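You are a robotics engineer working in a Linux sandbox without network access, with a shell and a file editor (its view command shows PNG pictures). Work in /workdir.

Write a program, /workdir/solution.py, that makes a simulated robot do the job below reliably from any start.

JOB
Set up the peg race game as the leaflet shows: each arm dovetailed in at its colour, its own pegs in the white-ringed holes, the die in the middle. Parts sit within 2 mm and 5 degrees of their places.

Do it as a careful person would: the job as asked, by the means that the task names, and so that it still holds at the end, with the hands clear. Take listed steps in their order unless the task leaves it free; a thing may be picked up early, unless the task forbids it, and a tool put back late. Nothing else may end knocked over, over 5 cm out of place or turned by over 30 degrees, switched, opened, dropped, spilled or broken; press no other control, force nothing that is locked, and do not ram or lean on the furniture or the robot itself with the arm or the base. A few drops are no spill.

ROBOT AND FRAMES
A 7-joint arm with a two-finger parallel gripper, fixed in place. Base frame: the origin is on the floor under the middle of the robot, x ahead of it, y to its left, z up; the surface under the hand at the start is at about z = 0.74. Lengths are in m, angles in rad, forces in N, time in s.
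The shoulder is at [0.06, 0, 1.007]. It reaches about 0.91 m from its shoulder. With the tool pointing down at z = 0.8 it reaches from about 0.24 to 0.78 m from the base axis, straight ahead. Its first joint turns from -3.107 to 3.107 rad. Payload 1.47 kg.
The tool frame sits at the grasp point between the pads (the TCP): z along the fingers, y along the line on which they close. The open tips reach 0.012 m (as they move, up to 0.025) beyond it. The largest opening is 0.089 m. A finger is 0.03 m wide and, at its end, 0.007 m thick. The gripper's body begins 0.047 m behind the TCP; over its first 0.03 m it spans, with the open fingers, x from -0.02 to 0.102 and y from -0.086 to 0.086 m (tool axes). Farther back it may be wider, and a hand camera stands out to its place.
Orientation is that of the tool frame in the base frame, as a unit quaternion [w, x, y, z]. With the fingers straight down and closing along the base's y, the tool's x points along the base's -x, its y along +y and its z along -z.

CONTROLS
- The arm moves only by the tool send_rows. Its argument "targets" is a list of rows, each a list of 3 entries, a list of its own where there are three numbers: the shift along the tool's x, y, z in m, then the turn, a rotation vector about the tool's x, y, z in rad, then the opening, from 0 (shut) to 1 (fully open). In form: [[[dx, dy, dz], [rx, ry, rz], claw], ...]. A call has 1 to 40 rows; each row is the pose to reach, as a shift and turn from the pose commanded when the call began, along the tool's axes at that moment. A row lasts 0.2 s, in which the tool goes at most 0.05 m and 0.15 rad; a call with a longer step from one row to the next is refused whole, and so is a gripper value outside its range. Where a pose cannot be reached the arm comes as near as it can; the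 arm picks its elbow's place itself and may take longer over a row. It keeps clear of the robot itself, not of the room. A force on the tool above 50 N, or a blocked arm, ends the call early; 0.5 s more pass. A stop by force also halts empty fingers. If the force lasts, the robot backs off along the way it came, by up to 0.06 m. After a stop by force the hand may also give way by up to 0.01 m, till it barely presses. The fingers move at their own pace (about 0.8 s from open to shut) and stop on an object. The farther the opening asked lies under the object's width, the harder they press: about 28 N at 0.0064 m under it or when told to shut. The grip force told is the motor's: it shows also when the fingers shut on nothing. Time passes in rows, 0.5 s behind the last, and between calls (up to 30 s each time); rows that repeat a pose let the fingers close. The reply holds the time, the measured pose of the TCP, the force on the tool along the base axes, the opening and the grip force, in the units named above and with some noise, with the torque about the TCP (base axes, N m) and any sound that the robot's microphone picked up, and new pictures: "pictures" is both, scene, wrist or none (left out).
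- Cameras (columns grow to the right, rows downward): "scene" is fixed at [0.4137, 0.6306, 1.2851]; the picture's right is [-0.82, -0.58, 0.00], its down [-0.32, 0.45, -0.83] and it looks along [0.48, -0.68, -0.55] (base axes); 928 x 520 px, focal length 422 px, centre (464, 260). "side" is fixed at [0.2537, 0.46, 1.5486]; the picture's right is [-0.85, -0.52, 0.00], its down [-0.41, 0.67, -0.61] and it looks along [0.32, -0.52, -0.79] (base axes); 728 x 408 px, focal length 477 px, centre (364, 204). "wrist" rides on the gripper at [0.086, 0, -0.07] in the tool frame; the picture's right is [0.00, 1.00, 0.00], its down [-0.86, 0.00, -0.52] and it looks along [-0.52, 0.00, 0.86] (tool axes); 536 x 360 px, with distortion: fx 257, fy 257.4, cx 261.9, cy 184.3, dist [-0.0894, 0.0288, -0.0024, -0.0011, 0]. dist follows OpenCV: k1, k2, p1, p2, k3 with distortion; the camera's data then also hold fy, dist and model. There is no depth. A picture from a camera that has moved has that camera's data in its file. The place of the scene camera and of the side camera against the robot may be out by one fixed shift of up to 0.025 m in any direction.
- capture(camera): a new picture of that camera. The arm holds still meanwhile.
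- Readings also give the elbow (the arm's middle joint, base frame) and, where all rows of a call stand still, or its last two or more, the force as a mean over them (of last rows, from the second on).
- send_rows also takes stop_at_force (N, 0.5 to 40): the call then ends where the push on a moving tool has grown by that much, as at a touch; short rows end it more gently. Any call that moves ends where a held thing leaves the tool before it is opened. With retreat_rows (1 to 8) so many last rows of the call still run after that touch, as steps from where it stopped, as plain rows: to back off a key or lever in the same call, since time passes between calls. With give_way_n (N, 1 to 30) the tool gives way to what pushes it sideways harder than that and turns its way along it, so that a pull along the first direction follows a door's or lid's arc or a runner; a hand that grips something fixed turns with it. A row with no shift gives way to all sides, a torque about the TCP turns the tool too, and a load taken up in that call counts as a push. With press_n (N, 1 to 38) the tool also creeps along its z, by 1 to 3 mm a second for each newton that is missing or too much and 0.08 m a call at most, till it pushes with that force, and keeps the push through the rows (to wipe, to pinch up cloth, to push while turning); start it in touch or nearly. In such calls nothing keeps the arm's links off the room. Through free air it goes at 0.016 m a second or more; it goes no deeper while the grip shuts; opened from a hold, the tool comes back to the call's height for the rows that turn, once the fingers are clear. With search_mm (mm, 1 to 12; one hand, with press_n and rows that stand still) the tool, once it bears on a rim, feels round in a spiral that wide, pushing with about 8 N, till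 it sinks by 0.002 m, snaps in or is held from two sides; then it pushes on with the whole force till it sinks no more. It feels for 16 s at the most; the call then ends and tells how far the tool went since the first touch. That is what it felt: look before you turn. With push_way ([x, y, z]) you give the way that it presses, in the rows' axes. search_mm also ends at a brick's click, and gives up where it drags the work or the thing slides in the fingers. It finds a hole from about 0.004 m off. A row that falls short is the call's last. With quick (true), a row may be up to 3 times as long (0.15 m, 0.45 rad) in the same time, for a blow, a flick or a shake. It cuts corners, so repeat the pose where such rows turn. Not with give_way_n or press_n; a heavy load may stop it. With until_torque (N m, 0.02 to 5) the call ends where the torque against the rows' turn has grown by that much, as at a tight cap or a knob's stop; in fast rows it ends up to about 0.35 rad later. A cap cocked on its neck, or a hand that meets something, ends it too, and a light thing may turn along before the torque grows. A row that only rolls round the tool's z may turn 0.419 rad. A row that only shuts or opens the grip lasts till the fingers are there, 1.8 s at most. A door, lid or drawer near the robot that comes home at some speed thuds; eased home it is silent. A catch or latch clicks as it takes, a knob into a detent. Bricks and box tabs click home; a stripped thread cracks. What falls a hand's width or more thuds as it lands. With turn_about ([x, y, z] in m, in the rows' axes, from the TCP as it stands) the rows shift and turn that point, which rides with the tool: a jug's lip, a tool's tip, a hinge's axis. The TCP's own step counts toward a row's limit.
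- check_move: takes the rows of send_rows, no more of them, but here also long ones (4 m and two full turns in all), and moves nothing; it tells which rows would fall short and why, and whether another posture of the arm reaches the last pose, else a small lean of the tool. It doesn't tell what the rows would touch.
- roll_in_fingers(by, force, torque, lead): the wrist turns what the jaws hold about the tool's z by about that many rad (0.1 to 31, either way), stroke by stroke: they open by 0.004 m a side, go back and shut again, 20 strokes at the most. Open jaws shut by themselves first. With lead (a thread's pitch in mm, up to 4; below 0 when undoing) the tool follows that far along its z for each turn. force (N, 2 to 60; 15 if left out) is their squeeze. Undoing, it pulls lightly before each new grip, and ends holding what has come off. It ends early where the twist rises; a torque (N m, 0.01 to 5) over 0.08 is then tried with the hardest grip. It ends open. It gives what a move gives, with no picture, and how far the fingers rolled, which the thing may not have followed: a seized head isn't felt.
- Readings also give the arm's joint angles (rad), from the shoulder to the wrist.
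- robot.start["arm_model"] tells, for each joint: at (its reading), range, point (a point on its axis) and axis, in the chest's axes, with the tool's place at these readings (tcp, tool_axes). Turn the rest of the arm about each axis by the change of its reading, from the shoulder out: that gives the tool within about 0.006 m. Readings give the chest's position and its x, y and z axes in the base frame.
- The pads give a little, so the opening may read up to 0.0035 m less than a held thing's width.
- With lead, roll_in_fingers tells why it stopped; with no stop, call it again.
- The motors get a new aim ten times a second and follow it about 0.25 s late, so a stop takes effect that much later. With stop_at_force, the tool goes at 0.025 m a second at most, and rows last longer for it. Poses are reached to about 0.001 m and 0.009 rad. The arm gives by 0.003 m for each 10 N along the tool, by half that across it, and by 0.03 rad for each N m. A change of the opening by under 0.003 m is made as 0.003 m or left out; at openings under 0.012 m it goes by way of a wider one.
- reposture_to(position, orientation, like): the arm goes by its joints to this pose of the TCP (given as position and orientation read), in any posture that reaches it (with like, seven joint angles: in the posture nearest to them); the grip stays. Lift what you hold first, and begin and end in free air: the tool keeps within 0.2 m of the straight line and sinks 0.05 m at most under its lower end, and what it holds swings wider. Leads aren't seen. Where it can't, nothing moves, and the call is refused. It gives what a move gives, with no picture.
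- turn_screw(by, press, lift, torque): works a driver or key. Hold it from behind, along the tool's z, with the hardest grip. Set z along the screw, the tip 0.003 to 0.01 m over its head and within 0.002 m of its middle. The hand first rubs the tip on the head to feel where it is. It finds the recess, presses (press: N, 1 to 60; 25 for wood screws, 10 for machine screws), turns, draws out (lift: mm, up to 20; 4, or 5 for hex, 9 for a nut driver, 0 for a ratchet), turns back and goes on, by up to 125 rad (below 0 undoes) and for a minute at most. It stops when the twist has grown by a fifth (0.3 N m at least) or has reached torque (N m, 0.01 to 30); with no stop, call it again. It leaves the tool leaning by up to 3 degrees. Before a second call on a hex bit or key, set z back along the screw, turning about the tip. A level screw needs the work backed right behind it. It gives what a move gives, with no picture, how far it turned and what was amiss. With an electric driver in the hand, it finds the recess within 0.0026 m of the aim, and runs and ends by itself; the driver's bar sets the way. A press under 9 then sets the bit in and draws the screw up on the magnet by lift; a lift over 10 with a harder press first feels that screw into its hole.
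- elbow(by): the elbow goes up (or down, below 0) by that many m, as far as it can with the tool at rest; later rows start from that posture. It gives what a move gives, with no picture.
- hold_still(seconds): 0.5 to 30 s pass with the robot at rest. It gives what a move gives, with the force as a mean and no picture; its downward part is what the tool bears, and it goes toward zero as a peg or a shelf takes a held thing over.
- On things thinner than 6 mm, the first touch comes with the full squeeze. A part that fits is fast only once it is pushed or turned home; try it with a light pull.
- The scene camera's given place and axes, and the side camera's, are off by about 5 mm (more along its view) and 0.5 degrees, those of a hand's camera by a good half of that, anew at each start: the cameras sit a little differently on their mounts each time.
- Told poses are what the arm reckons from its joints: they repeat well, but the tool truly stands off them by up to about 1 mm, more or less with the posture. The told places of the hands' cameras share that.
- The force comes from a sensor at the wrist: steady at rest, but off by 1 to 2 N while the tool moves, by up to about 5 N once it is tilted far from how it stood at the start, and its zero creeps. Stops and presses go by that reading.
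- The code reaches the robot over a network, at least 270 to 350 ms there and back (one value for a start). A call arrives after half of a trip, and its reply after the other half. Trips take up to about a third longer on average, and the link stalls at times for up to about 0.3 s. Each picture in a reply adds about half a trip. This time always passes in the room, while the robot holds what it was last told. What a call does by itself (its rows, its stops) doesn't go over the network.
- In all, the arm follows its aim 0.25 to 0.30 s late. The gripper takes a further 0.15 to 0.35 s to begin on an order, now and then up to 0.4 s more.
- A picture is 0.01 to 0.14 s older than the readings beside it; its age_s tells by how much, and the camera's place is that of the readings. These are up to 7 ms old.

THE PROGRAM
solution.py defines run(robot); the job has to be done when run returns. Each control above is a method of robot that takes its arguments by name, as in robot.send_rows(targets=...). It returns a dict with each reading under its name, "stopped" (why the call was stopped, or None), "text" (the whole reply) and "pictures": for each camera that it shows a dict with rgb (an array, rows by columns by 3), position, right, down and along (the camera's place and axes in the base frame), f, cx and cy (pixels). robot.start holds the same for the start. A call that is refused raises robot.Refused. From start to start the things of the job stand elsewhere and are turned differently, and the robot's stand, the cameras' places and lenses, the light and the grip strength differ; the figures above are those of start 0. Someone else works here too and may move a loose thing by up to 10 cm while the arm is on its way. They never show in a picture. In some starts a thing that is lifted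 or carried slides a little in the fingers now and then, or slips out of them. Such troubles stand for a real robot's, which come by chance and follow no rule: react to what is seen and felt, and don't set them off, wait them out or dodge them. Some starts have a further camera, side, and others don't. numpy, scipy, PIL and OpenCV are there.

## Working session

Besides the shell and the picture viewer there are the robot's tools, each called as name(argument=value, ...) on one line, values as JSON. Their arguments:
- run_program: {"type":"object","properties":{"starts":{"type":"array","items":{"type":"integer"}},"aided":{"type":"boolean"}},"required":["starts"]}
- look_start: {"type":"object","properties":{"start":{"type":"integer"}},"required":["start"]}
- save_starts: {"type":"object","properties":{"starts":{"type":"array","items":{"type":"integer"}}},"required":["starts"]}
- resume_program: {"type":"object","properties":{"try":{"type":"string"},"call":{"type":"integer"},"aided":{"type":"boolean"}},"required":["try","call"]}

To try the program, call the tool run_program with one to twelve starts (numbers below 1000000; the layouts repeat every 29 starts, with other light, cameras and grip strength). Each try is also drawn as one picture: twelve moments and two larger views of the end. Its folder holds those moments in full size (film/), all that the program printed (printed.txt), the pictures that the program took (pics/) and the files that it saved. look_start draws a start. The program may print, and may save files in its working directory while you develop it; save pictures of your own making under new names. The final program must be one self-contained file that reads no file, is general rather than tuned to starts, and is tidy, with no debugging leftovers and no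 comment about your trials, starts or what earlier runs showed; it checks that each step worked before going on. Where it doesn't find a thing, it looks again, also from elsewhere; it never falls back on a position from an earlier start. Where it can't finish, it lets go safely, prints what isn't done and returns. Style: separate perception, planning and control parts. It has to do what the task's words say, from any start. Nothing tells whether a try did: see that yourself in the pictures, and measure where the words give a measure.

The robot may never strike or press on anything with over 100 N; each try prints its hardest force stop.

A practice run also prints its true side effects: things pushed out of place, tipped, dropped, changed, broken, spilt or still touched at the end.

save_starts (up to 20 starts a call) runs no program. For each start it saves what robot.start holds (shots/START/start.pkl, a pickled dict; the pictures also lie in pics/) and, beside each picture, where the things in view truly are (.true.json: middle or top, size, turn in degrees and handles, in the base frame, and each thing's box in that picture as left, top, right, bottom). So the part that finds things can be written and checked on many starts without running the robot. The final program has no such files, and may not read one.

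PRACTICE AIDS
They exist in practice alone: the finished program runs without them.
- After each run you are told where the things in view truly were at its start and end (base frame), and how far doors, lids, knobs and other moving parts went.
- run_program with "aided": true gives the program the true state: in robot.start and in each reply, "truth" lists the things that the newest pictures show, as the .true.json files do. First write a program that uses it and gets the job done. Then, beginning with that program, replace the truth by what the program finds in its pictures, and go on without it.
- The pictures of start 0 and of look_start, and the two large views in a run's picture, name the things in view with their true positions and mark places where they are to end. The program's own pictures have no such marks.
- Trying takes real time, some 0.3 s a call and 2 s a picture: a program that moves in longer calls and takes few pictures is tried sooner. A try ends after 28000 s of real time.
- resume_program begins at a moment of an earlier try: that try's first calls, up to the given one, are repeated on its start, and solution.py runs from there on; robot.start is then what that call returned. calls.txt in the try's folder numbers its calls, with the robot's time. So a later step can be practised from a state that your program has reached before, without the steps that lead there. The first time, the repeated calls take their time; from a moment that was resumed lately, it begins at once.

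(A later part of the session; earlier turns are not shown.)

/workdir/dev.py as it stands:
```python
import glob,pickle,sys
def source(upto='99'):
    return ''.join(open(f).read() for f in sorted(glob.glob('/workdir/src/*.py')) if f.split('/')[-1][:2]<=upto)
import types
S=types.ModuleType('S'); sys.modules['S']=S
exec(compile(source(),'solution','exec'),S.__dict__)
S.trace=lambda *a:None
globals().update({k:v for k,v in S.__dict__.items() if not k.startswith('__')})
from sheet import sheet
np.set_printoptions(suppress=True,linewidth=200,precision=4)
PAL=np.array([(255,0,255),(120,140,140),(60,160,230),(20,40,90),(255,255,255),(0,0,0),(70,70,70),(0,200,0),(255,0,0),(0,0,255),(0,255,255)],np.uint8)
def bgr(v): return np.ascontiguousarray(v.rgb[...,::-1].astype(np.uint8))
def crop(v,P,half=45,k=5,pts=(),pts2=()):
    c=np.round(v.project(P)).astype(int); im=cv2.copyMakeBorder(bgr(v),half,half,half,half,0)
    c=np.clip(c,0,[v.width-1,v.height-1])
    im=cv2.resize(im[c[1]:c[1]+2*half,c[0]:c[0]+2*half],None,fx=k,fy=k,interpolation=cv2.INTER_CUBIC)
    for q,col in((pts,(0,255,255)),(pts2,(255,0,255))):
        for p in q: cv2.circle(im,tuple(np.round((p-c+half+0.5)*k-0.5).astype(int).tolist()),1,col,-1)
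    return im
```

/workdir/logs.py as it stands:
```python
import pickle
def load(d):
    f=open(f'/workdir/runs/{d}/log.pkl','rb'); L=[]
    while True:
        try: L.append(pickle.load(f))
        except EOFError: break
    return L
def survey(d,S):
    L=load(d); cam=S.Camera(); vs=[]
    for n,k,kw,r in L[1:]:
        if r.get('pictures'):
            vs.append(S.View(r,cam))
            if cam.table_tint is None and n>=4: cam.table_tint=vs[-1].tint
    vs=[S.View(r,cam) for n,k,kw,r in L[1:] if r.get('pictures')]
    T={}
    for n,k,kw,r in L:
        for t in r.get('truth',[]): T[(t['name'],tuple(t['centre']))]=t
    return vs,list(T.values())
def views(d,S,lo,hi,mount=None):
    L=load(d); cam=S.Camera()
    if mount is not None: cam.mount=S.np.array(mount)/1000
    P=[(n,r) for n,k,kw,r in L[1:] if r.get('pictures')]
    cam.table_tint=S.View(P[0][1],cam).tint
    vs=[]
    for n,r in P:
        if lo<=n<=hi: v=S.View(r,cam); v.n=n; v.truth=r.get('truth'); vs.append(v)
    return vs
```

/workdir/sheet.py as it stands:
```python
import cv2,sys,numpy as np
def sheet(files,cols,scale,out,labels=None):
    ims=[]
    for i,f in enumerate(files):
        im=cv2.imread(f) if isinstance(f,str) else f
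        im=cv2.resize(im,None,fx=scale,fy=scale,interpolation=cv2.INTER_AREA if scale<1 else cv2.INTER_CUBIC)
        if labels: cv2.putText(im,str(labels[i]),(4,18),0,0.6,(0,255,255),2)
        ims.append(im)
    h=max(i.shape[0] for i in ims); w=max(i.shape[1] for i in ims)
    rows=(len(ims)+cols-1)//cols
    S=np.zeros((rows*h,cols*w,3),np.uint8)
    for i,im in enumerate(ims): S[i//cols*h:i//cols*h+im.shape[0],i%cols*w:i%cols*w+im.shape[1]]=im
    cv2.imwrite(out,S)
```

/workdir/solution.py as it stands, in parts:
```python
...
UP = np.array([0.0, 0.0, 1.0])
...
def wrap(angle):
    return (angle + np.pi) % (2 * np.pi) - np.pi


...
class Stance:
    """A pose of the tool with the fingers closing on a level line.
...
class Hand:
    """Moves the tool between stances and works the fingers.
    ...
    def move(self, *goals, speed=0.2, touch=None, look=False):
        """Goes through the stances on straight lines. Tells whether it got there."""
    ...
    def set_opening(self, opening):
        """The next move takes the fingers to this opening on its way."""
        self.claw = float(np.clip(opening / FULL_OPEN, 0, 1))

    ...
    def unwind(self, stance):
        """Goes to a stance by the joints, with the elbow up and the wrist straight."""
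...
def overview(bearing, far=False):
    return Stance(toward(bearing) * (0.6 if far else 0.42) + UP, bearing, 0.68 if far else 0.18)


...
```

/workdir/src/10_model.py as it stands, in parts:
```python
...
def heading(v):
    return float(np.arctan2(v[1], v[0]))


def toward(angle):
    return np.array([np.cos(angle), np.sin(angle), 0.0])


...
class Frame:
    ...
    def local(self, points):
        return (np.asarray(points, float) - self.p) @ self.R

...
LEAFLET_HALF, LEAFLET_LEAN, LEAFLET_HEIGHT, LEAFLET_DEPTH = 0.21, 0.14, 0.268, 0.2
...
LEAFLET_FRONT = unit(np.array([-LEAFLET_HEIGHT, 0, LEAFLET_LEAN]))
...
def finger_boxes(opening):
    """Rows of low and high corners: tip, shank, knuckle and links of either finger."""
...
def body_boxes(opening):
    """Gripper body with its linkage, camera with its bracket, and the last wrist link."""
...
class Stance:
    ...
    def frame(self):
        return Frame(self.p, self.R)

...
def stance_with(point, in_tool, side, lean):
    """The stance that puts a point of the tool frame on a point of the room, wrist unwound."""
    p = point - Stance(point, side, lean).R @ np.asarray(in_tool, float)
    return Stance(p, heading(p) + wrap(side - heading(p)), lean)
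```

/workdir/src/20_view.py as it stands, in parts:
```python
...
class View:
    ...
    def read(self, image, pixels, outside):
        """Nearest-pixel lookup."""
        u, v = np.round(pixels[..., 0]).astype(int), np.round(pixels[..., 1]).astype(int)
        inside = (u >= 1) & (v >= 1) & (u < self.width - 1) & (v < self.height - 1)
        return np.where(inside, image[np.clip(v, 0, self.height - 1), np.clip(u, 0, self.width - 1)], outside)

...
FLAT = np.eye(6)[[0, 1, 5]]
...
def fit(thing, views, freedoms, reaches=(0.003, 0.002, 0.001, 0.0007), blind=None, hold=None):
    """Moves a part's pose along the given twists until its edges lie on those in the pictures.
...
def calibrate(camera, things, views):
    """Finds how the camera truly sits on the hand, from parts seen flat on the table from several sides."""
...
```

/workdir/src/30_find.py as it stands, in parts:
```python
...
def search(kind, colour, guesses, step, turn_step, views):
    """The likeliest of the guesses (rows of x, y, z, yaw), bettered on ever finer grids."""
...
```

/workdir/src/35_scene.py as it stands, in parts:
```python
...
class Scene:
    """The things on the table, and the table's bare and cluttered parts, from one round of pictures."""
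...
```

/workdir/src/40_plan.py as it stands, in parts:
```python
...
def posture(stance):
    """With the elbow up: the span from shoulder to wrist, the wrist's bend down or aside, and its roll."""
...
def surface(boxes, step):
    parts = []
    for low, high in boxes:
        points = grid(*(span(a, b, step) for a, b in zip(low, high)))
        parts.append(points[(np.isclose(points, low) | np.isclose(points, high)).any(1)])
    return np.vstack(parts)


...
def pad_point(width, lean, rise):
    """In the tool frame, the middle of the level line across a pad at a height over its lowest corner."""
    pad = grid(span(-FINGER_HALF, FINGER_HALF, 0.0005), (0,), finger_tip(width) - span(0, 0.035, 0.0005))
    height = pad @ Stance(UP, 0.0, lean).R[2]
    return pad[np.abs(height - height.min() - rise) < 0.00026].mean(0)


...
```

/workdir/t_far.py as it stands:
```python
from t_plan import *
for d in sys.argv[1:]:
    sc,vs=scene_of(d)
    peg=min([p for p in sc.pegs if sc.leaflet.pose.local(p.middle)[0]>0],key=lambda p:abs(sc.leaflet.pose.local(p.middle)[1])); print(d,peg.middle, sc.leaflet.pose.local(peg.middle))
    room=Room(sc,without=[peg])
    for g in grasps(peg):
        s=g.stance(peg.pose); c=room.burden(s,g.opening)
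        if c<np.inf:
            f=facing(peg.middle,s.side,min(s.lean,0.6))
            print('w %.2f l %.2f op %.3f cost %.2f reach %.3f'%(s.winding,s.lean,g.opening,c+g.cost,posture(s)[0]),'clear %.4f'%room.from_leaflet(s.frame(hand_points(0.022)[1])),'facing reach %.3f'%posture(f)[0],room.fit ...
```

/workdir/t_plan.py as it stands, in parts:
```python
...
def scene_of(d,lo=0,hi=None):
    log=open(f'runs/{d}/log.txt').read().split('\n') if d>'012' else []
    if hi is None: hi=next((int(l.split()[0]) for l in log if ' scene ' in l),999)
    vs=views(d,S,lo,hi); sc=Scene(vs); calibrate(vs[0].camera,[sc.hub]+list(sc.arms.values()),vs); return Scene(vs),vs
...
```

View /workdir/v/a.png

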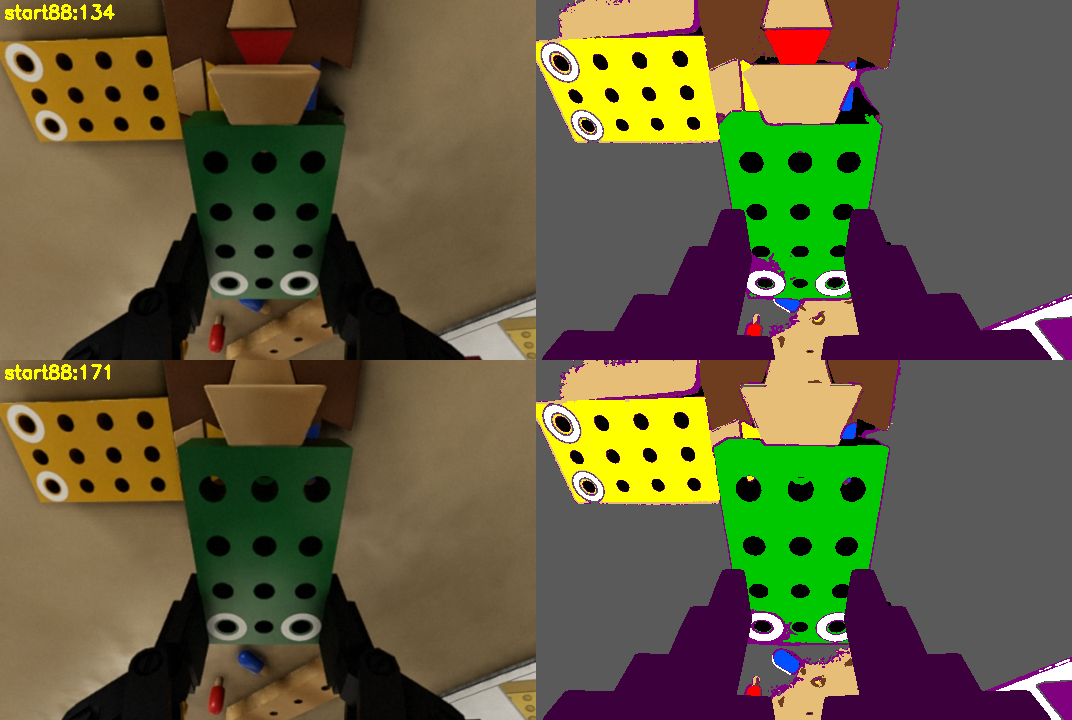

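```bash
cd /workdir && grep " scene " runs/016_start73/log.txt | cut -c1-600 | sed 's/.*block/block/'; python3 t_far.py 016_start73; grep -v " elbow " runs/016_start77/log.txt | cut -c1-150 | grep -vE " (locate|grip|held|entry|lead-in|examine) " | head -150
```

```text
block 0.648,0.361; green peg 0.765,0.264; green peg 0.609,-0.051; blue peg 0.860,0.253; blue peg 0.685,-0.012; red peg 0.742,0.380; red peg 0.483,0.018; yellow peg 0.564,-0.119; yellow peg 0.697,0.310; die 0.591,-0.274 MISSING []
block 0.647,-0.180; green peg* 0.471,-0.350; green peg* 0.471,-0.317; blue peg* 0.334,-0.211; red peg* 0.228,-0.316; red peg* 0.228,-0.349; yellow peg* 0.332,-0.455; yellow peg* 0.365,-0.455; blue peg 0.861,0.253; die* 0.349,-0.333 MISSING []
block -0.355,0.137; green peg* 0.471,-0.350; green peg* 0.471,-0.317; blue peg* 0.334,-0.211; red peg* 0.228,-0.316; red peg* 0.228,-0.349; yellow peg* 0.332,-0.455; yellow peg* 0.365,-0.456; blue peg 0.861,0.253; die* 0.349,-0.333 MISSING []
016_start73 [0.86   0.2529 0.766 ] [0.1209 0.2465 0.026 ]
22 mount [-0.11  1.36  2.27 -3.62  3.52 -2.51] 14
22 scene hub 0.647,-0.414; green arm 0.508,-0.440; blue arm 0.597,-0.162; red arm 0.430,-0.211; yellow arm 0.239,-0.542; block 0.784,-0.271; block 0.4
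23 move hub take 0.3 0.0 put -0.6 0.0 0.0465 0 24
36 down hub [ 0.37 -0.41 -0.42] [-0.3, 0.0, 0.4] True
41 move red arm take -2.4 0.0 put -0.7 0.0 0.065 0 40
56 seat [ 0.04 -0.44  0.65] [-0.3, 0.1, 0.9] True
61 move yellow arm take 0.5 0.0 put -2.0 0.0 0.065 0 40
75 seat [ 0.19 -0.07 16.92] [-0.2, 0.1, -0.3] True
85 seat [ 0.8  -1.03 -0.34] [-0.3, 0.9, 5.0] False
90 move blue arm take -0.8 0.0 put -2.2 0.0 0.065 0 40
105 seat [ 0.08 -0.21  0.6 ] [-0.4, 0.1, 0.2] True
110 move green arm take 0.2 0.0 put -0.5 0.0 0.065 0 34
126 seat [ 0.29  0.64 16.59] [-0.3, 0.1, -0.6] True
136 seat [ 0.46 -0.86  4.37] [-0.7, 0.0, -0.6] True
143 press green arm 1.1964 [-0.5, -0.2, 0.2] True
145 move green peg take 0.0 0.0 put 0.1 0.0 0.0276 0 40
159 seat [-0.01 -0.14 12.9 ] [-0.1, 0.1, 0.1] True
167 seat [ 0.13 -0.02 13.  ] [-0.3, -0.1, 0.0] True
173 down green peg [ 0.4  -0.06 -0.1 ] [-0.4, 0.1, 0.4] True
178 move green peg take -0.3 0.0 put -0.0 0.0 0.0276 3 40
192 seat [ 0.52 -0.05 12.7 ] [-0.4, 0.1, 0.1] True
200 seat [-0.72 -0.06 12.3 ] [-0.4, 0.2, -0.3] True
206 down green peg [ 0.1  -0.66 -0.4 ] [-0.3, 0.2, 0.0] True
211 move green peg take -0.6 0.0 put -0.1 0.0 0.0276 6 40
226 seat [-0.26 -0.03 13.3 ] [-0.5, -0.1, 0.3] True
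234 seat [ 0.28 -0.15 13.3 ] [-0.4, 0.2, 0.0] True
240 down green peg [0.08 0.22 0.3 ] [-0.4, 0.1, 0.1] True
245 move green peg take 0.6 0.0 put -0.2 0.0 0.0276 9 40
259 seat [-0.03 -0.24 13.1 ] [-0.4, 0.1, -0.1] True
267 seat [ 0.02 -0.43 13.  ] [-0.4, 0.1, -0.5] True
273 down green peg [-0.4  -0.04 -0.1 ] [-0.6, 0.2, 0.1] True
278 move green peg take 0.9 0.0 put -0.2 0.0 0.0276 12 40
287 SETBACK the green peg slipped out of the fingers
304 scene hub 0.299,-0.350; green arm* 0.314,-0.439; blue arm* 0.387,-0.335; red arm* 0.284,-0.261; yellow arm* 0.210,-0.364; block 0.786,-0.271; bloc
305 move blue peg take 0.0 0.0 put -0.0 0.0 0.0276 0 40
314 SETBACK the blue peg slipped out of the fingers
330 scene hub 0.299,-0.350; green arm* 0.314,-0.439; blue arm* 0.387,-0.335; red arm* 0.284,-0.261; yellow arm* 0.211,-0.364; block 0.785,-0.270; bloc
331 move blue peg take -0.3 0.0 put 0.1 0.0 0.0276 3 40
345 seat [ 0.52 -0.15 13.8 ] [0.2, 0.2, -0.1] True
353 seat [ 0.14 -0.37 14.  ] [0.2, 0.2, 0.0] True
359 down blue peg [ 0.21 -0.18  1.  ] [0.0, 0.4, 0.2] True
364 move blue peg take -0.6 0.0 put 0.0 0.0 0.0276 6 40
382 seat [-0.17 -0.31 11.6 ] [0.2, 0.0, -0.4] True
390 seat [-0.18 -0.86 11.6 ] [0.1, 0.0, -0.3] True
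396 down blue peg [-0.5   0.07  0.2 ] [0.4, 0.1, 0.1] True
401 move blue peg take 0.6 0.0 put -0.0 0.0 0.0276 9 40
417 seat [ 0.48 -0.07 13.1 ] [0.0, 0.2, 0.3] True
425 seat [ 0.13  0.53 13.2 ] [0.3, 0.1, 0.2] True
431 down blue peg [-0.03 -0.63  0.2 ] [0.3, 0.3, 0.2] True
436 move blue peg take 0.9 0.0 put -0.2 0.0 0.0276 12 40
450 seat [ 0.05  0.38 13.  ] [0.5, 0.2, 0.4] True
458 seat [ 0.  -0.1 13.1] [0.1, 0.2, 0.3] True
464 down blue peg [ 0.26 -0.16  0.2 ] [0.0, 0.1, 0.0] True
469 move blue peg take 1.2 0.0 put -0.1 0.0 0.0276 15 40
483 seat [ 0.46  0.31 13.  ] [0.0, 0.2, 0.2] True
491 seat [ 0.22  0.05 14.2 ] [0.3, 0.1, 0.1] True
497 down blue peg [-0.09  0.22  1.2 ] [0.2, 0.4, 0.5] True
502 move blue peg take 1.5 0.0 put -0.1 0.0 0.0276 18 40
517 seat [ 0.04  0.85 13.1 ] [0.4, 0.3, 0.3] True
525 seat [-0.2  0.2 13.2] [0.3, 0.4, 0.4] True
530 SETBACK the blue peg slipped out of the fingers
550 scene hub 0.301,-0.350; green arm* 0.315,-0.438; blue arm* 0.390,-0.334; red arm* 0.285,-0.261; yellow arm* 0.212,-0.364; block 0.785,-0.271; bloc
551 move yellow peg take 0.0 0.0 put -0.3 0.0 0.0276 0 40
567 seat [ 0.05 -0.26 12.9 ] [0.6, 0.5, 0.9] True
575 seat [ 0.31 -0.21 12.4 ] [0.6, 0.4, 1.0] True
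581 down yellow peg [ 0.    0.23 -0.2 ] [0.4, 0.4, 0.7] True
586 move yellow peg take 0.3 0.0 put -0.3 0.0 0.0276 3 40
602 seat [-0.16  0.1  -0.4 ] [0.0, 0.6, 0.9] True
607 move green peg take 0.3 0.15 put 0.1 0.15 0.0276 15 40
627 seat [ 0.67  0.43 12.59] [0.6, 0.5, 0.6] True
635 seat [ 0.4   0.02 12.79] [0.6, 0.6, 0.3] True
642 down green peg [-0.36 -0.06 -0.2 ] [0.6, 0.5, 0.6] True
647 move green peg take 1.5 0.0 put -0.0 0.0 0.0276 18 40
662 seat [ 0.08 -0.59  0.1 ] [0.4, 0.2, 0.8] True
667 move red peg take 0.0 0.3 put 1.2 0.3 0.0276 0 40
681 seat [ 0.66 -0.26 12.22] [0.6, 0.2, 0.7] True
692 seat [ 0.73 -0.36 12.49] [0.6, 0.2, 0.8] True
699 down red peg [ 0.29  0.23 -0.6 ] [0.3, 0.2, 0.9] True
704 move red peg take 0.3 0.0 put -1.0 0.0 0.0276 3 40
718 seat [ 0.38  0.12 12.9 ] [0.5, -0.1, 1.0] True
726 seat [-0.1   0.33 12.8 ] [0.4, 0.2, 0.3] True
732 down red peg [ 0.19 -0.13  0.1 ] [0.4, 0.0, 0.9] True
737 move red peg take 0.3 0.0 put 1.0 0.0 0.0276 6 40
751 seat [ 0.18 -0.38 14.7 ] [0.6, -0.1, 0.7] True
760 seat [ 0.03 -0.83  1.7 ] [0.3, 0.0, 0.8] True
767 press red peg 0.9964 [0.7, -0.2, 1.7] True
769 move red peg take 0.0 0.3 put 1.2 0.3 0.0276 0 40
784 seat [-0.29  0.59 12.11] [0.4, 0.1, 1.4] True
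792 seat [-0.21  0.11 12.31] [0.7, 0.2, 0.5] True
798 down red peg [ 0.32 -0.27 -0.4 ] [0.6, 0.3, 1.1] True
803 move red peg take -0.3 0.0 put -2.0 0.0 0.0276 3 40
817 seat [ 0.57 -0.06 12.8 ] [0.6, 0.5, 1.0] True
825 seat [ 0.03  0.13 12.5 ] [0.6, 0.2, 0.5] True
831 down red peg [ 0.28  0.32 -0.1 ] [0.7, 0.2, 1.0] True
836 move red peg take -0.6 0.0 put 1.1 0.0 0.0276 6 40
850 seat [ 0.2   0.04 13.3 ] [0.6, 0.3, 1.1] True
860 seat [ 0.07 -0.2  13.3 ] [0.6, 0.1, 1.2] True
866 down red peg [0.43 0.14 0.7 ] [0.8, 0.3, 1.0] True
871 move red peg take 1.2 0.0 put -2.1 0.0 0.0276 9 40
886 seat [-0.14 -0.1  12.6 ] [0.8, 0.1, 0.8] True
896 seat [-0.23 -0.7  -0.4 ] [0.6, 0.0, 0.6] True
901 move blue peg take -0.9 0.75 put 1.1 0.75 0.0276 21 40
916 seat [-0.05  0.1  12.21] [0.6, 0.2, 1.0] True
924 seat [-0.51  0.16 12.29] [0.7, 0.0, 0.9] True
930 down blue peg [ 0.31 -0.3  -0.6 ] [0.5, 0.1, 1.1] True
934 no move green peg 0
935 move blue peg take 0.9 -0.42 put -1.6 1.2 0.0276 0 24
948 down blue peg [0.44 0.18 1.53] [0.9, -0.1, 0.8] True
952 no move green peg 0
952 no move yellow peg 0
953 move blue peg take 0.0 0.0 put 0.0 0.0 0.0276 0 40
965 down blue peg [ 0.02  0.3  -0.1 ] [0.8, -0.1, 0.6] True
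969 no move green peg 0
969 no move yellow peg 0
970 move blue peg take -0.3 0.0 put -0.0 0.0 0.0276 3 40
982 down blue peg [ 0.22  0.09 -0.3 ] [0.7, -0.1, 0.8] True
986 no move green peg 0
986 no move yellow peg 0
987 move blue peg take -0.6 0.0 put -0.0 0.0 0.0276 6 40
999 down blue peg [-0.21  0.09  0.4 ] [0.6, -0.3, 0.7] True
1003 no move green peg 0
1003 no move yellow peg 0
1004 move blue peg take -0.6 0.0 put -0.2 0.0 0.0276 9 40
1016 down blue peg [-0.23 -0.28 -0.4 ] [0.6, -0.3, 0.7] True
1020 no move green peg 0
1020 no move yellow peg 0
1021 move blue peg take 0.9 0.0 put 0.1 0.0 0.0276 12 40
1033 down blue peg [0.49 0.3  0.2 ] [0.3, -0.1, 0.8] True
1037 no move green peg 0
1037 no move yellow peg 0
1038 move blue peg take -1.2 0.0 put 0.0 0.0 0.0276 15 40
1050 down blue peg [ 0.22  0.5  -0.1 ] [0.6, -0.1, 0.8] True
1054 no move green peg 0
1054 no move yellow peg 0
1055 move blue peg take -1.5 0.0 put 0.0 0.0 0.0276 18 40
1067 down blue peg [-0.1  0.3  0. ] [0.6, 0.1, 1.0] True
1071 no move green peg 0
1071 no move yellow peg 0
1072 move blue peg take 1.5 0.0 put -0.1 0.0 0.0276 21 40
1084 down blue peg [-0.01 -0.21 -0.1 ] [0.6, 0.0, 0.4] True
1088 no move green peg 0
1088 no move yellow peg 0
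1089 move green peg take 1.1 0.0 put -0.9 0.0 0.0276 0 40
1102 down green peg [-0.07 -0.22 -0.2 ] [0.8, 0.0, 0.5] True
1107 move green peg take -0.9 -0.42 put 1.5 1.2 0.0276 0 16
1120 down green peg [ 0.21 -0.3   0.61] [1.1, 0.6, 1.2] True
1125 move green peg take 0.0 0.0 put 0.9 0.0 0.0276 0 40
1139 seat [-0.42  0.08 14.7 ] [0.9, 0.1, 0.5] True
1145 seat [ 0.07 -0.03 14.7 ] [0.9, -0.1, 0.6] True
1151 down green peg [ 0.21 -0.26  2.  ] [0.9, 0.0, 0.7] True
```

```bash
cd /workdir && head -40 runs/016_start77/log.txt | cut -c1-700; grep mount runs/01[456]*/log.txt | sed 's#runs/##; s#/log.txt##'; cat t_held.py; cat calls.py
```

```text
8 elbow [-0.48 -0.56  0.29  2.48  0.2   1.03 -0.19] [ 0.  -0.2 -0.1] 19.8
10 elbow [-0.03 -0.56  0.33  2.48  0.21  1.03 -0.13] [ 0.  -0.2  0. ] 23.9
22 mount [-0.11  1.36  2.27 -3.62  3.52 -2.51] 14
22 scene hub 0.647,-0.414; green arm 0.508,-0.440; blue arm 0.597,-0.162; red arm 0.430,-0.211; yellow arm 0.239,-0.542; block 0.784,-0.271; block 0.422,-0.689; green peg 0.333,-0.595; green peg 0.700,-0.147; blue peg 0.462,-0.512; blue peg 0.790,-0.333; red peg 0.508,-0.537; red peg 0.750,-0.120; yellow peg 0.653,-0.281; yellow peg_ 0.475,-0.737; die 0.259,-0.627 MISSING []
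23 move hub take 0.3 0.0 put -0.6 0.0 0.0465 0 24
25 locate hub [-2.87 -0.49  0.  ] 1.0
29 grip hub 0.0341 [0.27 0.12 0.41]
32 elbow [-0.87  0.92  0.42  1.26 -0.39  1.04 -0.11] [-0.1  0.   0.1] 80.0
36 down hub [ 0.37 -0.41 -0.42] [-0.3, 0.0, 0.4] True
40 locate hub [1.19 0.6  0.  ] 1.0
41 move red arm take -2.4 0.0 put -0.7 0.0 0.065 0 40
43 locate red arm [-0.44 -4.35  0.  ] 0.9219
47 grip red arm 0.052 [0.2  0.02 0.21]
50 held red arm [ 0.18 -2.09 -0.74] 0.4322 144 0.9
50 locate hub [ 0.31 -0.18  0.  ] 1.0
54 entry [ 0.15  0.02 20.33]
55 lead-in [ 0.25  0.22 12.23] False
56 seat [ 0.04 -0.44  0.65] [-0.3, 0.1, 0.9] True
60 examine red arm True [ 0.36 -0.13  0.  ] 0.9427
61 move yellow arm take 0.5 0.0 put -2.0 0.0 0.065 0 40
63 locate yellow arm [-1.53  1.24  0.  ] 0.9333
67 grip yellow arm 0.052 [-0.09 -0.26  0.31]
70 held yellow arm [-0.15 -1.89 -0.67] 0.3869 144 0.9
70 locate hub [-1.9 -3.3  0. ] 1.0
74 entry [-0.11 -0.07 19.42]
75 lead-in [ 0.19 -0.07 16.92] True
75 seat [ 0.19 -0.07 16.92] [-0.2, 0.1, -0.3] True
78 held yellow arm [ 0.16 -0.24  0.31] 0.1489 144 0.9
78 locate hub [ 0.01 -0.3   0.  ] 1.0
83 entry [-0.02  0.22 19.9 ]
84 lead-in [ 0.58 -0.18 12.7 ] False
85 seat [ 0.8  -1.03 -0.34] [-0.3, 0.9, 5.0] False
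89 examine yellow arm True [ 0.67 -1.07  0.  ] 1.0
90 move blue arm take -0.8 0.0 put -2.2 0.0 0.065 0 40
92 locate blue arm [ 0.66 -1.17  0.  ] 0.9323
96 grip blue arm 0.052 [ 0.06  0.36 -0.09]
99 held blue arm [-0.09 -2.04 -1.1 ] 0.3868 143 0.8938
99 locate hub [ 0.53 -0.77  0.  ] 1.0
103 entry [ 0.28 -0.31 19.7 ]
104 lead-in [ 0.18  0.19 13.3 ] False
014_start0:27 mount [-0.91 -0.46  2.88 -6.37 -1.13  0.81] 18
014_start34:25 mount [-1.43 -0.74 -1.65 -0.55  7.67  4.82] 16
014_start37:32 mount [-2.87 -3.05  3.32 -0.86  0.19 -1.16] 18
014_start41:27 mount [ 0.91 -0.38 -7.43 -0.29  3.58 -1.11] 18
015_start59:28 mount [ 2.25  2.22  2.03  0.79  0.53 -4.13] 18
015_start60:27 mount [-0.67 -2.22  0.94  1.49  0.01  3.03] 18
015_start61:22 mount [ 2.78  0.49 -3.81 -2.78  2.15  0.76] 14
015_start62:30 mount [ 0.83 -2.27  2.61  2.22  0.64 -2.4 ] 18
015_start63:22 mount [ 2.05 -2.04  5.65 -5.4  -4.93 -0.6 ] 14
015_start64:31 mount [-2.76 -0.25 -4.05  1.43  2.96 -1.67] 18
015_start65:30 mount [-0.41  0.79  4.09 -5.22  1.54 -2.96] 20
015_start67:31 mount [-1.1  -0.26  0.41  2.89 -0.12 -2.64] 18
015_start68:25 mount [-0.32  1.41 -4.13  3.57 -1.02  3.54] 18
015_start69:27 mount [-0.05 -0.03  0.41 -1.28  1.41  1.23] 18
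015_start71:34 mount [-1.26 -0.19  0.74  4.33  3.7   0.68] 20
015_start72:33 mount [ 1.49 -2.02 -0.86  3.11  4.24 -1.26] 20
016_start73:29 mount [-0.48 -2.49 -1.67  2.54  2.86 -1.59] 18
016_start74:28 mount [-0.77  1.32 -3.15 -4.02  1.07  2.39] 18
016_start75:27 mount [-1.51 -1.99 -0.35 -0.69 -7.87 -0.76] 18
016_start76:32 mount [-0.23  1.69  3.83 -2.13  2.77 -1.77] 20
016_start77:22 mount [-0.11  1.36  2.27 -3.62  3.52 -2.51] 14
016_start78:28 mount [ 3.01  1.42 -1.61  0.68  0.57  0.82] 18
016_start79:27 mount [ 2.46 -0.56 -5.54  3.33 -2.91  1.21] 18
016_start80:27 mount [ 0.8  -4.34  1.97  1.59 -0.72 -2.88] 16
016_start81:30 mount [-1.65 -0.72 -3.99 -3.7  -1.88  0.49] 20
016_start82:27 mount [-0.15  0.18  2.24  5.41 -0.46  0.38] 18
016_start83:29 mount [-0.9   1.15  2.23 -2.11  2.6  -4.46] 18
016_start88:29 mount [ 0.05  1.19  0.09  2.38 -7.58 -3.24] 18
from dev import *
from logs import *
import sys
for d in sys.argv[1:]:
  for n,k,kw,r in load(d):
    if r.get('pictures') and r.get('finger_force',0)>5 and n:
        w,x,y,z=r['orientation']; T=Frame(r['position'],Rotation.from_quat([x,y,z,w]).as_matrix())
        c=[t for t in r['truth'] if np.linalg.norm(np.array(t['centre'])-T.p)<0.06 and t['centre'][2]>0.77]
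        for t in c: print(d[-7:],n,r['opening'],t['name'][5:],(T.local(t['centre'])*1000).round(1),'lean %.2f'%Stance.near(T).lean,{k:v for k,v in t.items() if k not in('name','centre','box','camera','boxes')})
import sys,numpy as np
from logs import load
np.set_printoptions(suppress=True,precision=3,linewidth=200)
for a in sys.argv[1:]:
    d,ns=a.split(':'); lo,hi=map(int,ns.split('-'))
    for n,k,kw,r in load(d):
        if lo<=n<=hi:
            extra=' | '.join(l for l in r['text'].split('\n') if any(w in l for w in('reach','short','stopped','sound','heard','thud','click')))
            if k=='check_move': print(n,k,extra[:150]); continue
            print(n,k[:6],len(kw.get('targets',[])),round(r['t'],1),np.array(r['position']),np.round(r['joint angles'],2),r['opening'],np.array(r['contact_force']),'PIC' if r.get('pictures') else '',extra[:170])
```

```bash
cd /workdir && python3 calls.py 016_start77:1-23; python3 - <<'E'
from dev import *
from logs import *
vs=views('016_start77',S,0,22)
sheet([bgr(v) for v in vs],4,0.75,'v/a.png',[str(v.n) for v in vs])
E
```

```text
1 repost 0 2.9 [ 0.081 -0.412  1.   ] [-1.37 -0.35 -0.15  2.34 -0.03  0.96 -0.12] 0.0888 [-0.2 -0.1  0.1]  
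2 send_r 3 5.7 [ 0.08  -0.412  1.   ] [-1.37 -0.35 -0.15  2.34 -0.03  0.96 -0.12] 0.0116 [-0.1  0.   0.3] PIC 
3 send_r 8 8.5 [-0.095 -0.409  1.   ] [-1.54 -0.28 -0.37  2.26 -0.09  0.97 -0.07] 0.0116 [ 0.  -0.1 -0.1] PIC 
4 send_r 8 11.2 [ 0.207 -0.361  1.   ] [-1.2  -0.43  0.01  2.41  0.03  0.98 -0.16] 0.0116 [ 0.3  0.  -0.2]  
5 send_r 3 12.7 [ 0.241 -0.344  1.   ] [-1.14 -0.44  0.04  2.42  0.05  0.98 -0.18] 0.0116 [-0.1  0.   0.2] PIC 
6 send_r 8 15.4 [ 0.36  -0.215  1.   ] [-0.9  -0.52  0.23  2.47  0.17  1.01 -0.22] 0.0116 [-0.1 -0.2  0. ] PIC 
7 send_r 8 18.2 [ 0.417 -0.049  1.   ] [-0.63 -0.59  0.42  2.48  0.29  1.05 -0.27] 0.0116 [ 0.  -0.2  0.1] PIC 
8 elbow 0 19.8 [ 0.417 -0.05   1.   ] [-0.48 -0.56  0.29  2.48  0.2   1.03 -0.19] 0.0116 [ 0.1 -0.1  0.1]  out of reach, approached as far as the arm can: row 1
9 send_r 8 22.4 [0.401 0.125 1.   ] [-0.19 -0.59  0.46  2.47  0.31  1.05 -0.21] 0.0116 [ 0.  -0.2  0.2] PIC 
10 elbow 0 23.9 [0.401 0.124 1.   ] [-0.03 -0.56  0.33  2.48  0.21  1.03 -0.13] 0.0116 [0.1 0.1 0. ]  out of reach, approached as far as the arm can: row 1
11 send_r 8 26.5 [0.597 0.055 1.   ] [-0.2  -0.14  0.31  2.4   0.12  0.2  -0.08] 0.0116 [-0.2  0.1  0.3] PIC 
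12 send_r 10 29.6 [ 0.568 -0.193  1.   ] [-0.4  -0.12  0.05  2.39  0.13  0.2  -0.15] 0.0116 [0.1 0.2 0.2] PIC 
13 send_r 10 32.8 [ 0.44  -0.409  1.   ] [-0.61 -0.08 -0.21  2.33  0.15  0.21 -0.21] 0.0116 [0.  0.2 0.1] PIC 
14 send_r 10 36.0 [ 0.235 -0.552  0.999] [-0.8  -0.   -0.45  2.25  0.25  0.22 -0.32] 0.0116 [0.2 0.  0.2] PIC 
15 send_r 10 39.2 [-0.01 -0.6   1.  ] [-1.03  0.09 -0.65  2.15  0.41  0.26 -0.43] 0.0116 [0.2 0.1 0.1] PIC 
16 check_move every row is in reach
17 send_r 19 46.3 [ 0.355 -0.397  0.869] [-0.92  0.26 -0.16  2.03  0.47  0.99 -2.05] 0.0116 [-0.2 -0.1  0. ]  
18 send_r 9 49.0 [ 0.424 -0.285  0.818] [-0.74  0.29 -0.    2.11  0.26  0.9  -2.37] 0.0116 [-0.1 -0.3  0.3] PIC 
19 check_move every row is in reach
20 send_r 20 54.5 [ 0.367 -0.18   0.819] [-0.73 -0.21  0.24  2.85  0.24  0.25 -0.26] 0.0116 [-0.2  0.   0.1] PIC 
21 check_move every row is in reach
22 send_r 20 60.1 [ 0.485 -0.161  0.819] [-1.01  0.35  0.77  2.14 -0.57  0.96  2.49] 0.0116 [ 0.1 -0.1 -0.1] PIC 
23 check_move every row is in reach
```

View /workdir/v/a.png

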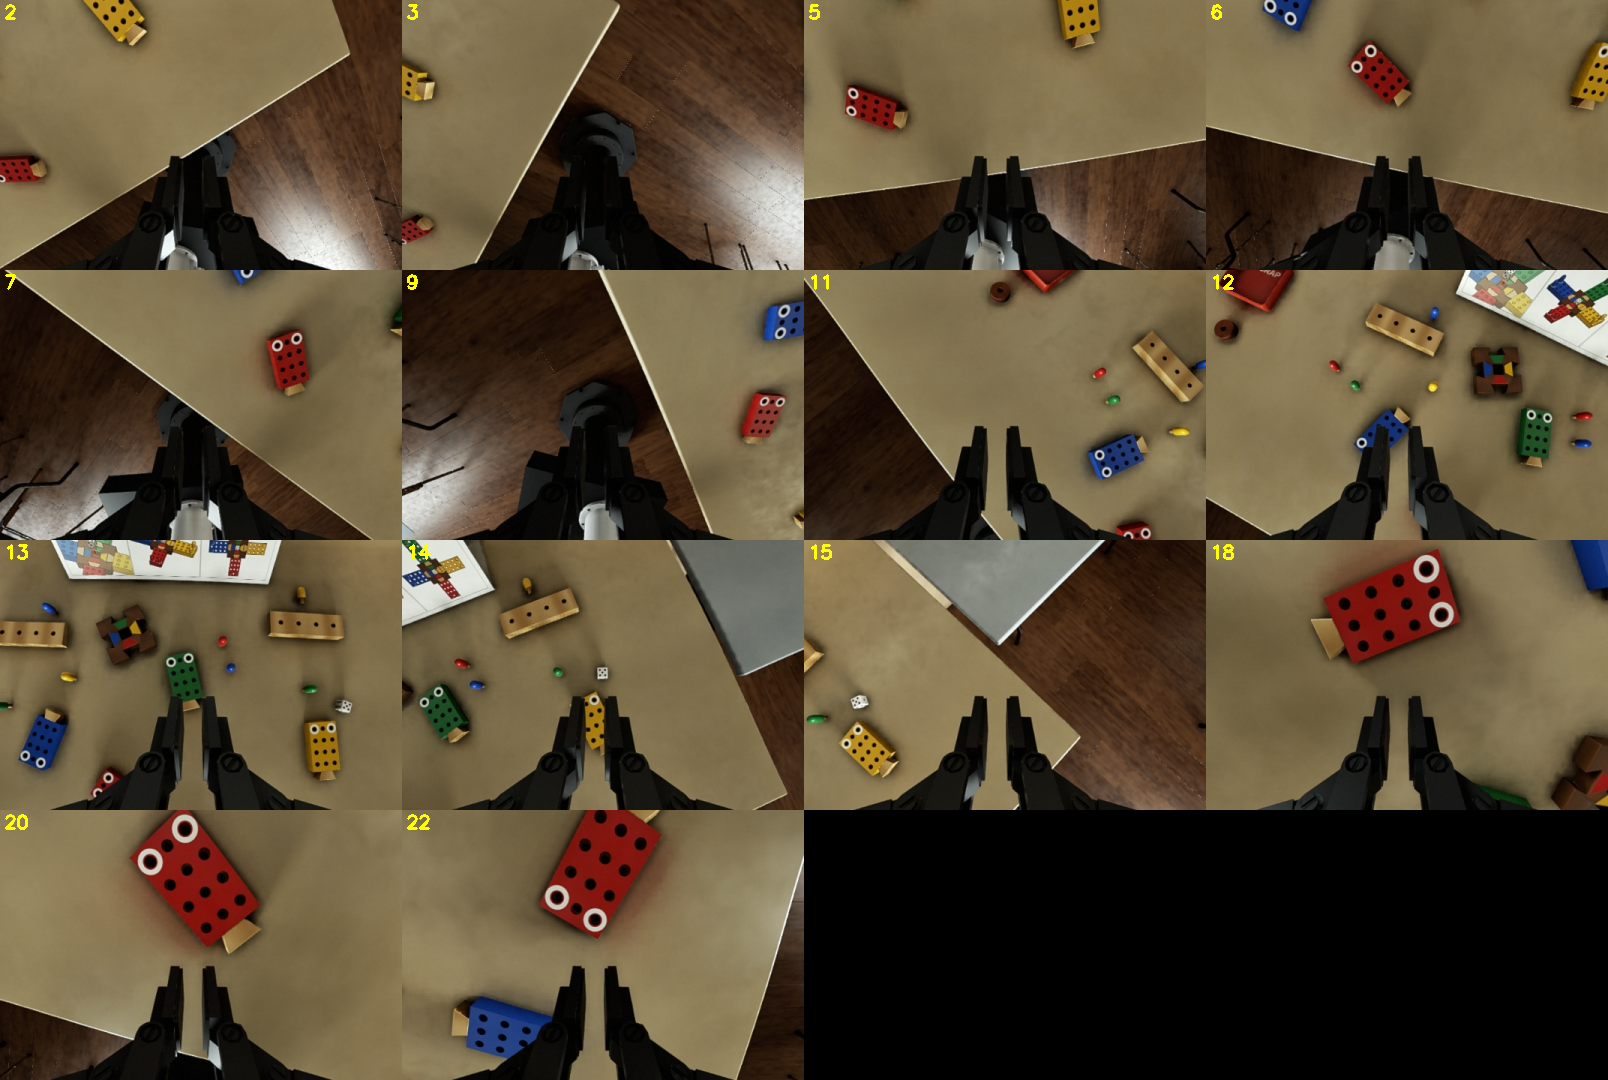

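```bash
cd /workdir && cat > t_cal.py <<'E'
from dev import *
from logs import *
import re,sys
d=sys.argv[1]
hi=int(re.search(r'(\d+) mount',open(f'runs/{d}/log.txt').read()).group(1))
vs=views(d,S,0,hi); sc=Scene(vs[:-3]); parts=[sc.hub]+list(sc.arms.values())
for rep in range(3):
    for t in parts:
        print(t.name,t.middle,[(v.n,r.count,round(r.share,2),np.round((r.pose.p-t.pose.p)[:2]*1000,1).tolist()) for v in vs if np.linalg.norm(t.middle-v.pose.p)<0.5 and (r:=fit(t,[v],FLAT,(0.004,0.003,0.002,0.001))).count>20])
    calibrate(vs[0].camera,parts,vs); print(vs[0].camera.mount*1000)
E
python3 t_cal.py 016_start77
```

```text
hub [ 0.6503 -0.4146  0.758 ] [(12, 127, 0.99, [-1.3, -0.4]), (13, 128, 1.0, [0.9, 0.1]), (18, 29, 0.97, [-7.6, 0.1])]
green arm [ 0.511  -0.4407  0.758 ] [(12, 191, 0.99, [-1.1, 0.3]), (13, 172, 1.0, [-0.0, -0.3]), (14, 192, 1.0, [1.8, -0.0])]
blue arm [ 0.5997 -0.1618  0.758 ] [(6, 56, 1.0, [1.3, -1.6]), (9, 96, 1.0, [-1.1, -0.7]), (11, 192, 1.0, [-1.1, -0.2]), (12, 64, 1.0, [0.2, 0.2]), (13, 191, 0.99, [1.6, 0.9])]
red arm [ 0.4327 -0.2125  0.758 ] [(5, 192, 1.0, [0.9, -0.8]), (6, 192, 1.0, [0.0, -0.0]), (7, 192, 1.0, [-0.9, 1.5]), (9, 192, 1.0, [-1.6, 3.2]), (11, 32, 1.0, [-1.7, 2.2]), (20, 172, 0.9, [-0.7, 0.5])]
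yellow arm [ 0.241  -0.5443  0.758 ] [(2, 96, 1.0, [0.2, -1.5]), (3, 48, 1.0, [-0.0, -2.9]), (5, 96, 1.0, [-0.4, -0.5]), (6, 96, 1.0, [-0.4, 1.4]), (13, 192, 1.0, [0.1, 1.2]), (14, 42, 1.0, [0.3, 0.7]), (15, 192, 1.0, [1.8, -0.1])]
[-0.1142  1.3622  2.2671 -3.6247  3.522  -2.5124]
hub [ 0.6467 -0.4137  0.758 ] [(12, 127, 0.99, [-0.1, -0.2]), (13, 126, 0.98, [0.1, 0.2]), (18, 29, 0.97, [-4.0, -1.8])]
green arm [ 0.5081 -0.4399  0.758 ] [(12, 191, 0.99, [0.1, -0.0]), (13, 172, 1.0, [0.0, -0.1]), (14, 192, 1.0, [-0.1, 0.1])]
blue arm [ 0.5971 -0.1624  0.758 ] [(6, 56, 1.0, [-0.6, 0.0]), (9, 96, 1.0, [-0.3, -0.2]), (11, 192, 1.0, [0.0, -0.1]), (12, 64, 1.0, [0.2, 0.2]), (13, 191, 0.99, [-0.0, -0.0]), (22, 96, 1.0, [0.8, -3.9])]
red arm [ 0.4296 -0.2114  0.758 ] [(5, 192, 1.0, [0.1, -0.4]), (6, 192, 1.0, [-0.1, -0.4]), (7, 192, 1.0, [-0.2, 0.1]), (9, 192, 1.0, [0.0, 0.4]), (11, 32, 1.0, [0.2, -0.0]), (18, 186, 0.97, [-3.8, -1.8]), (20, 184, 0.96, [0.0, 0.1]), (22, 180, 0.96, [0.3, -4.4])]
yellow arm [ 0.2389 -0.5425  0.758 ] [(2, 96, 1.0, [0.0, 0.2]), (3, 48, 1.0, [-0.2, -0.1]), (5, 96, 1.0, [-0.3, 0.1]), (6, 96, 1.0, [-0.3, 0.3]), (13, 192, 1.0, [0.3, -0.3]), (14, 42, 1.0, [0.1, -0.0]), (15, 192, 1.0, [0.1, 0.0])]
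[ 2.5045  1.5269  2.5238 -3.7093  2.2638  0.4953]
hub [ 0.6452 -0.4155  0.758 ] [(12, 127, 0.99, [-0.1, -0.1]), (13, 126, 0.98, [0.1, 0.0]), (18, 29, 0.97, [-1.0, -0.8])]
green arm [ 0.5066 -0.4412  0.758 ] [(12, 191, 0.99, [0.2, 0.1]), (13, 172, 1.0, [-0.1, -0.3]), (14, 192, 1.0, [-0.1, 0.1])]
blue arm [ 0.5964 -0.1644  0.758 ] [(6, 56, 1.0, [-1.3, -0.6]), (9, 96, 1.0, [-0.2, -0.9]), (11, 192, 1.0, [0.2, 0.4]), (12, 64, 1.0, [0.2, 0.3]), (13, 191, 0.99, [-0.0, 0.4]), (22, 96, 1.0, [-0.2, -0.4])]
red arm [ 0.4282 -0.2136  0.758 ] [(5, 192, 1.0, [-0.3, 0.0]), (6, 192, 1.0, [-0.2, -0.2]), (7, 192, 1.0, [0.0, 0.1]), (9, 192, 1.0, [0.7, 0.5]), (11, 32, 1.0, [1.1, 1.2]), (18, 191, 0.99, [0.0, -0.1]), (20, 185, 0.96, [-0.0, 0.1]), (22, 181, 0.96, [-0.0, -0.1])]
yellow arm [ 0.2368 -0.5432  0.758 ] [(2, 96, 1.0, [-0.5, 0.5]), (3, 48, 1.0, [-0.8, 0.6]), (5, 96, 1.0, [-0.7, 0.0]), (6, 96, 1.0, [-0.4, -0.0]), (13, 192, 1.0, [1.2, 0.1]), (14, 42, 1.0, [0.6, 0.3]), (15, 192, 1.0, [0.7, 0.5])]
[ 2.5045  1.5271  2.5238 -3.7088  2.264   0.4951]
```

```bash
cd /workdir && cat > t_far2.py <<'E'
from t_plan import *
def dist(L,P):
    q=L.pose.local(P)
    return np.max([q@LEAFLET_FRONT,np.abs(q[:,1])-LEAFLET_HALF,q[:,2]-LEAFLET_HEIGHT,q[:,0]-LEAFLET_DEPTH],0)
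for d in sys.argv[1:]:
    sc,vs=scene_of(d)
    peg=min([p for p in sc.pegs if sc.leaflet.pose.local(p.middle)[0]>0],key=lambda p:abs(sc.leaflet.pose.local(p.middle)[1])); print(d,peg.middle, sc.leaflet.pose.local(peg.middle))
    op=0.022
    boxes=np.concatenate([finger_boxes(op),body_boxes(op)])
    pts=[surface([b],0.004) for b in boxes]
    for back in (0,0.008):
      print(back)
      for lean in np.arange(0.7,1.35,0.1):
        row=''
        for w in np.arange(-1.0,-0.39,0.05):
            side=heading(peg.middle)+w
            s=stance_with(peg.pose((0,0,0.029))-back*toward(side),pad_point(0.0146,round(lean,2),0.013),side,lean)
            r,b,ro=posture(s)
            ds=[dist(sc.leaflet,s.frame(p)).min() for p in pts]
            row+=' %3d/%3d(%2d)%s'%(r*1000,min(ds)*1000,np.argmin(ds),' ' if b>0.1 else 'b')
        print('%.1f'%lean,row)
E
python3 t_far2.py 016_start73; ls runs/016_start73 runs/016_start73/film; grep -n "wide" -r exp*.py m*.py e*.py base*.py | head
```

```text
016_start73 [0.86   0.2529 0.766 ] [0.1209 0.2465 0.026 ]
0
0.7  693/-13( 9)  686/-12( 9)  680/-11( 9)  674/-11( 9)  668/-12( 8)  662/-15( 8)  657/-17( 8)  651/-20( 8)  647/-22( 8)  643/-24( 8)  639/-26( 8)  636/-28( 8)  633/-29( 8) 
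0.8  688/ -5( 9)  681/ -5( 9)  673/ -5( 9)  666/ -6( 8)  660/ -9( 8)  653/-12( 8)  648/-15( 8)  642/-17( 8)  638/-20( 8)  634/-22( 8)  630/-24( 8)  627/-27( 8)  623/-28( 8) 
0.9  686/  0( 9)  678/  0( 9)  670/ -1( 8)  662/ -4( 8)  655/ -7( 8)  648/-10( 8)  642/-13( 8)  637/-16( 8)  633/-19( 8)  629/-21( 8)  625/-24( 8)  621/-26( 8)  617/-28( 8) 
1.0  684/  8( 8)  675/  4( 8)  667/  1( 8)  659/ -2( 8)  652/ -5( 8)  644/ -8( 8)  638/-12( 8)  633/-15( 8)  629/-17( 8)  624/-20( 8)  620/-23( 8)  617/-25( 8)  613/-27( 8)b
1.1  684/  8( 0)  675/  6( 8)  666/  3( 8)  658/  0( 8)  650/ -3( 8)  643/ -7( 8)  636/-10( 8)  631/-13( 8)  627/-16( 8)  623/-19( 8)  619/-22( 8)  616/-25( 8)b 614/-27( 8)b
1.2  686/  6( 0)  677/  7( 0)  668/  3( 8)  659/  0( 8)  651/ -3( 8)  643/ -6( 8)  637/-10( 8)  632/-13( 8)  628/-16( 8)  624/-19( 8)b 621/-22( 8)b 619/-24( 8)b 617/-27( 8)b
1.3  688/  7( 0)  679/  8( 0)  669/  6( 8)  660/  2( 8)  652/  0( 8)  644/ -4( 8)  637/ -8( 8)  633/-11( 8)  628/-14( 8)b 624/-18( 8)b 621/-21( 8)b 619/-23( 8)b 617/-26( 8)b
0.008
0.7  690/ -7( 9)  683/ -7( 9)  676/ -7( 9)  669/ -6( 9)  663/ -8( 8)  657/-11( 8)  651/-14( 8)  646/-16( 8)  642/-19( 8)  637/-21( 8)  634/-24( 8)  630/-26( 8)  627/-28( 8) 
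0.8  686/  0( 9)  678/  0( 9)  670/  0( 9)  662/ -2( 8)  655/ -5( 8)  649/ -8( 8)  643/-10( 8)  638/-12( 8)  633/-15( 8)  629/-17( 8)  625/-20( 8)  621/-22( 8)  617/-25( 8) 
0.9  683/  6( 9)  674/  5( 9)  666/  3( 8)  658/  0( 8)  651/ -3( 8)  644/ -7( 8)  638/ -9( 8)  633/-11( 8)  628/-13( 8)  624/-16( 8)  619/-18( 8)  615/-21( 8)  611/-24( 8) 
1.0  682/ 13( 8)  672/  9( 8)  664/  5( 8)  655/  1( 8)  647/ -1( 8)  640/ -5( 8)  635/ -7( 8)  629/ -9( 8)  624/-11( 8)  620/-14( 8)  615/-17( 8)  612/-20( 8)  608/-22( 8)b
1.1  682/ 13( 0)  672/ 11( 8)  663/  7( 8)  654/  3( 8)  646/  0( 8)  638/ -3( 8)  633/ -6( 8)  627/ -9( 8)  623/-11( 8)  618/-13( 8)  615/-16( 8)  612/-19( 8)b 609/-21( 8)b
1.2  684/ 11( 0)  674/ 12( 0)  664/  8( 8)  655/  4( 8)  647/  0( 8)  639/ -3( 8)  633/ -6( 8)  628/-10( 8)  624/-12( 8)  620/-15( 8)b 616/-18( 8)b 614/-21( 8)b 612/-25( 8)b
1.3  686/ 13( 0)  676/ 13( 0)  666/ 11( 8)  657/  7( 8)  648/  3( 8)  639/  0( 8)  634/ -4( 8)  629/ -8( 8)  624/-11( 8)b 620/-14( 8)b 616/-18( 8)b 614/-21( 8)b 612/-24( 8)b
runs/016_start73:
calls.txt
film
film.png
log.pkl
log.txt
pics
printed.txt
solution.py

runs/016_start73/film:
00_0s.png
01_25s.png
02_62s.png
03_86s.png
04_128s.png
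05_166s.png
06_239s.png
07_299s.png
08_416s.png
09_515s.png
10_670s.png
11_726s.png
e3.py:31:        """The widest that the fingers will be during the next move."""
```

```bash
cd /workdir && cat > exp7.py <<'E'
def run(robot):
    import pickle
    cam=robot.start['pictures']['scene']
    C=np.array(cam['position']); along=np.array(cam['along'])
    hand=Hand(robot)
    out=[]
    p=C+0.30*along
    print(p)
    hand.unwind(overview(heading(p)))
    side0=heading(-along)
    for side,lean in((side0+np.pi,-0.5),(side0+np.pi/2,0.0),(side0,0.5)):
        side=heading(p)+wrap(side-heading(p))
        s=Stance(p-0.06*UP,side,lean)
        print(hand.unwind(s))
        for op in (0.0146,0.022,0.028,0.0887):
            hand.set_opening(op)
            hand.move(s,s,s,s,s,s)
            r=robot.capture(camera='scene')
            out.append((hand.reply,r))
    pickle.dump(out,open('out.pkl','wb'))
E
cat src/*.py > solution.py; echo "def trace(*a): pass" >> solution.py; cat exp7.py >> solution.py
```

```text
(no output)
```

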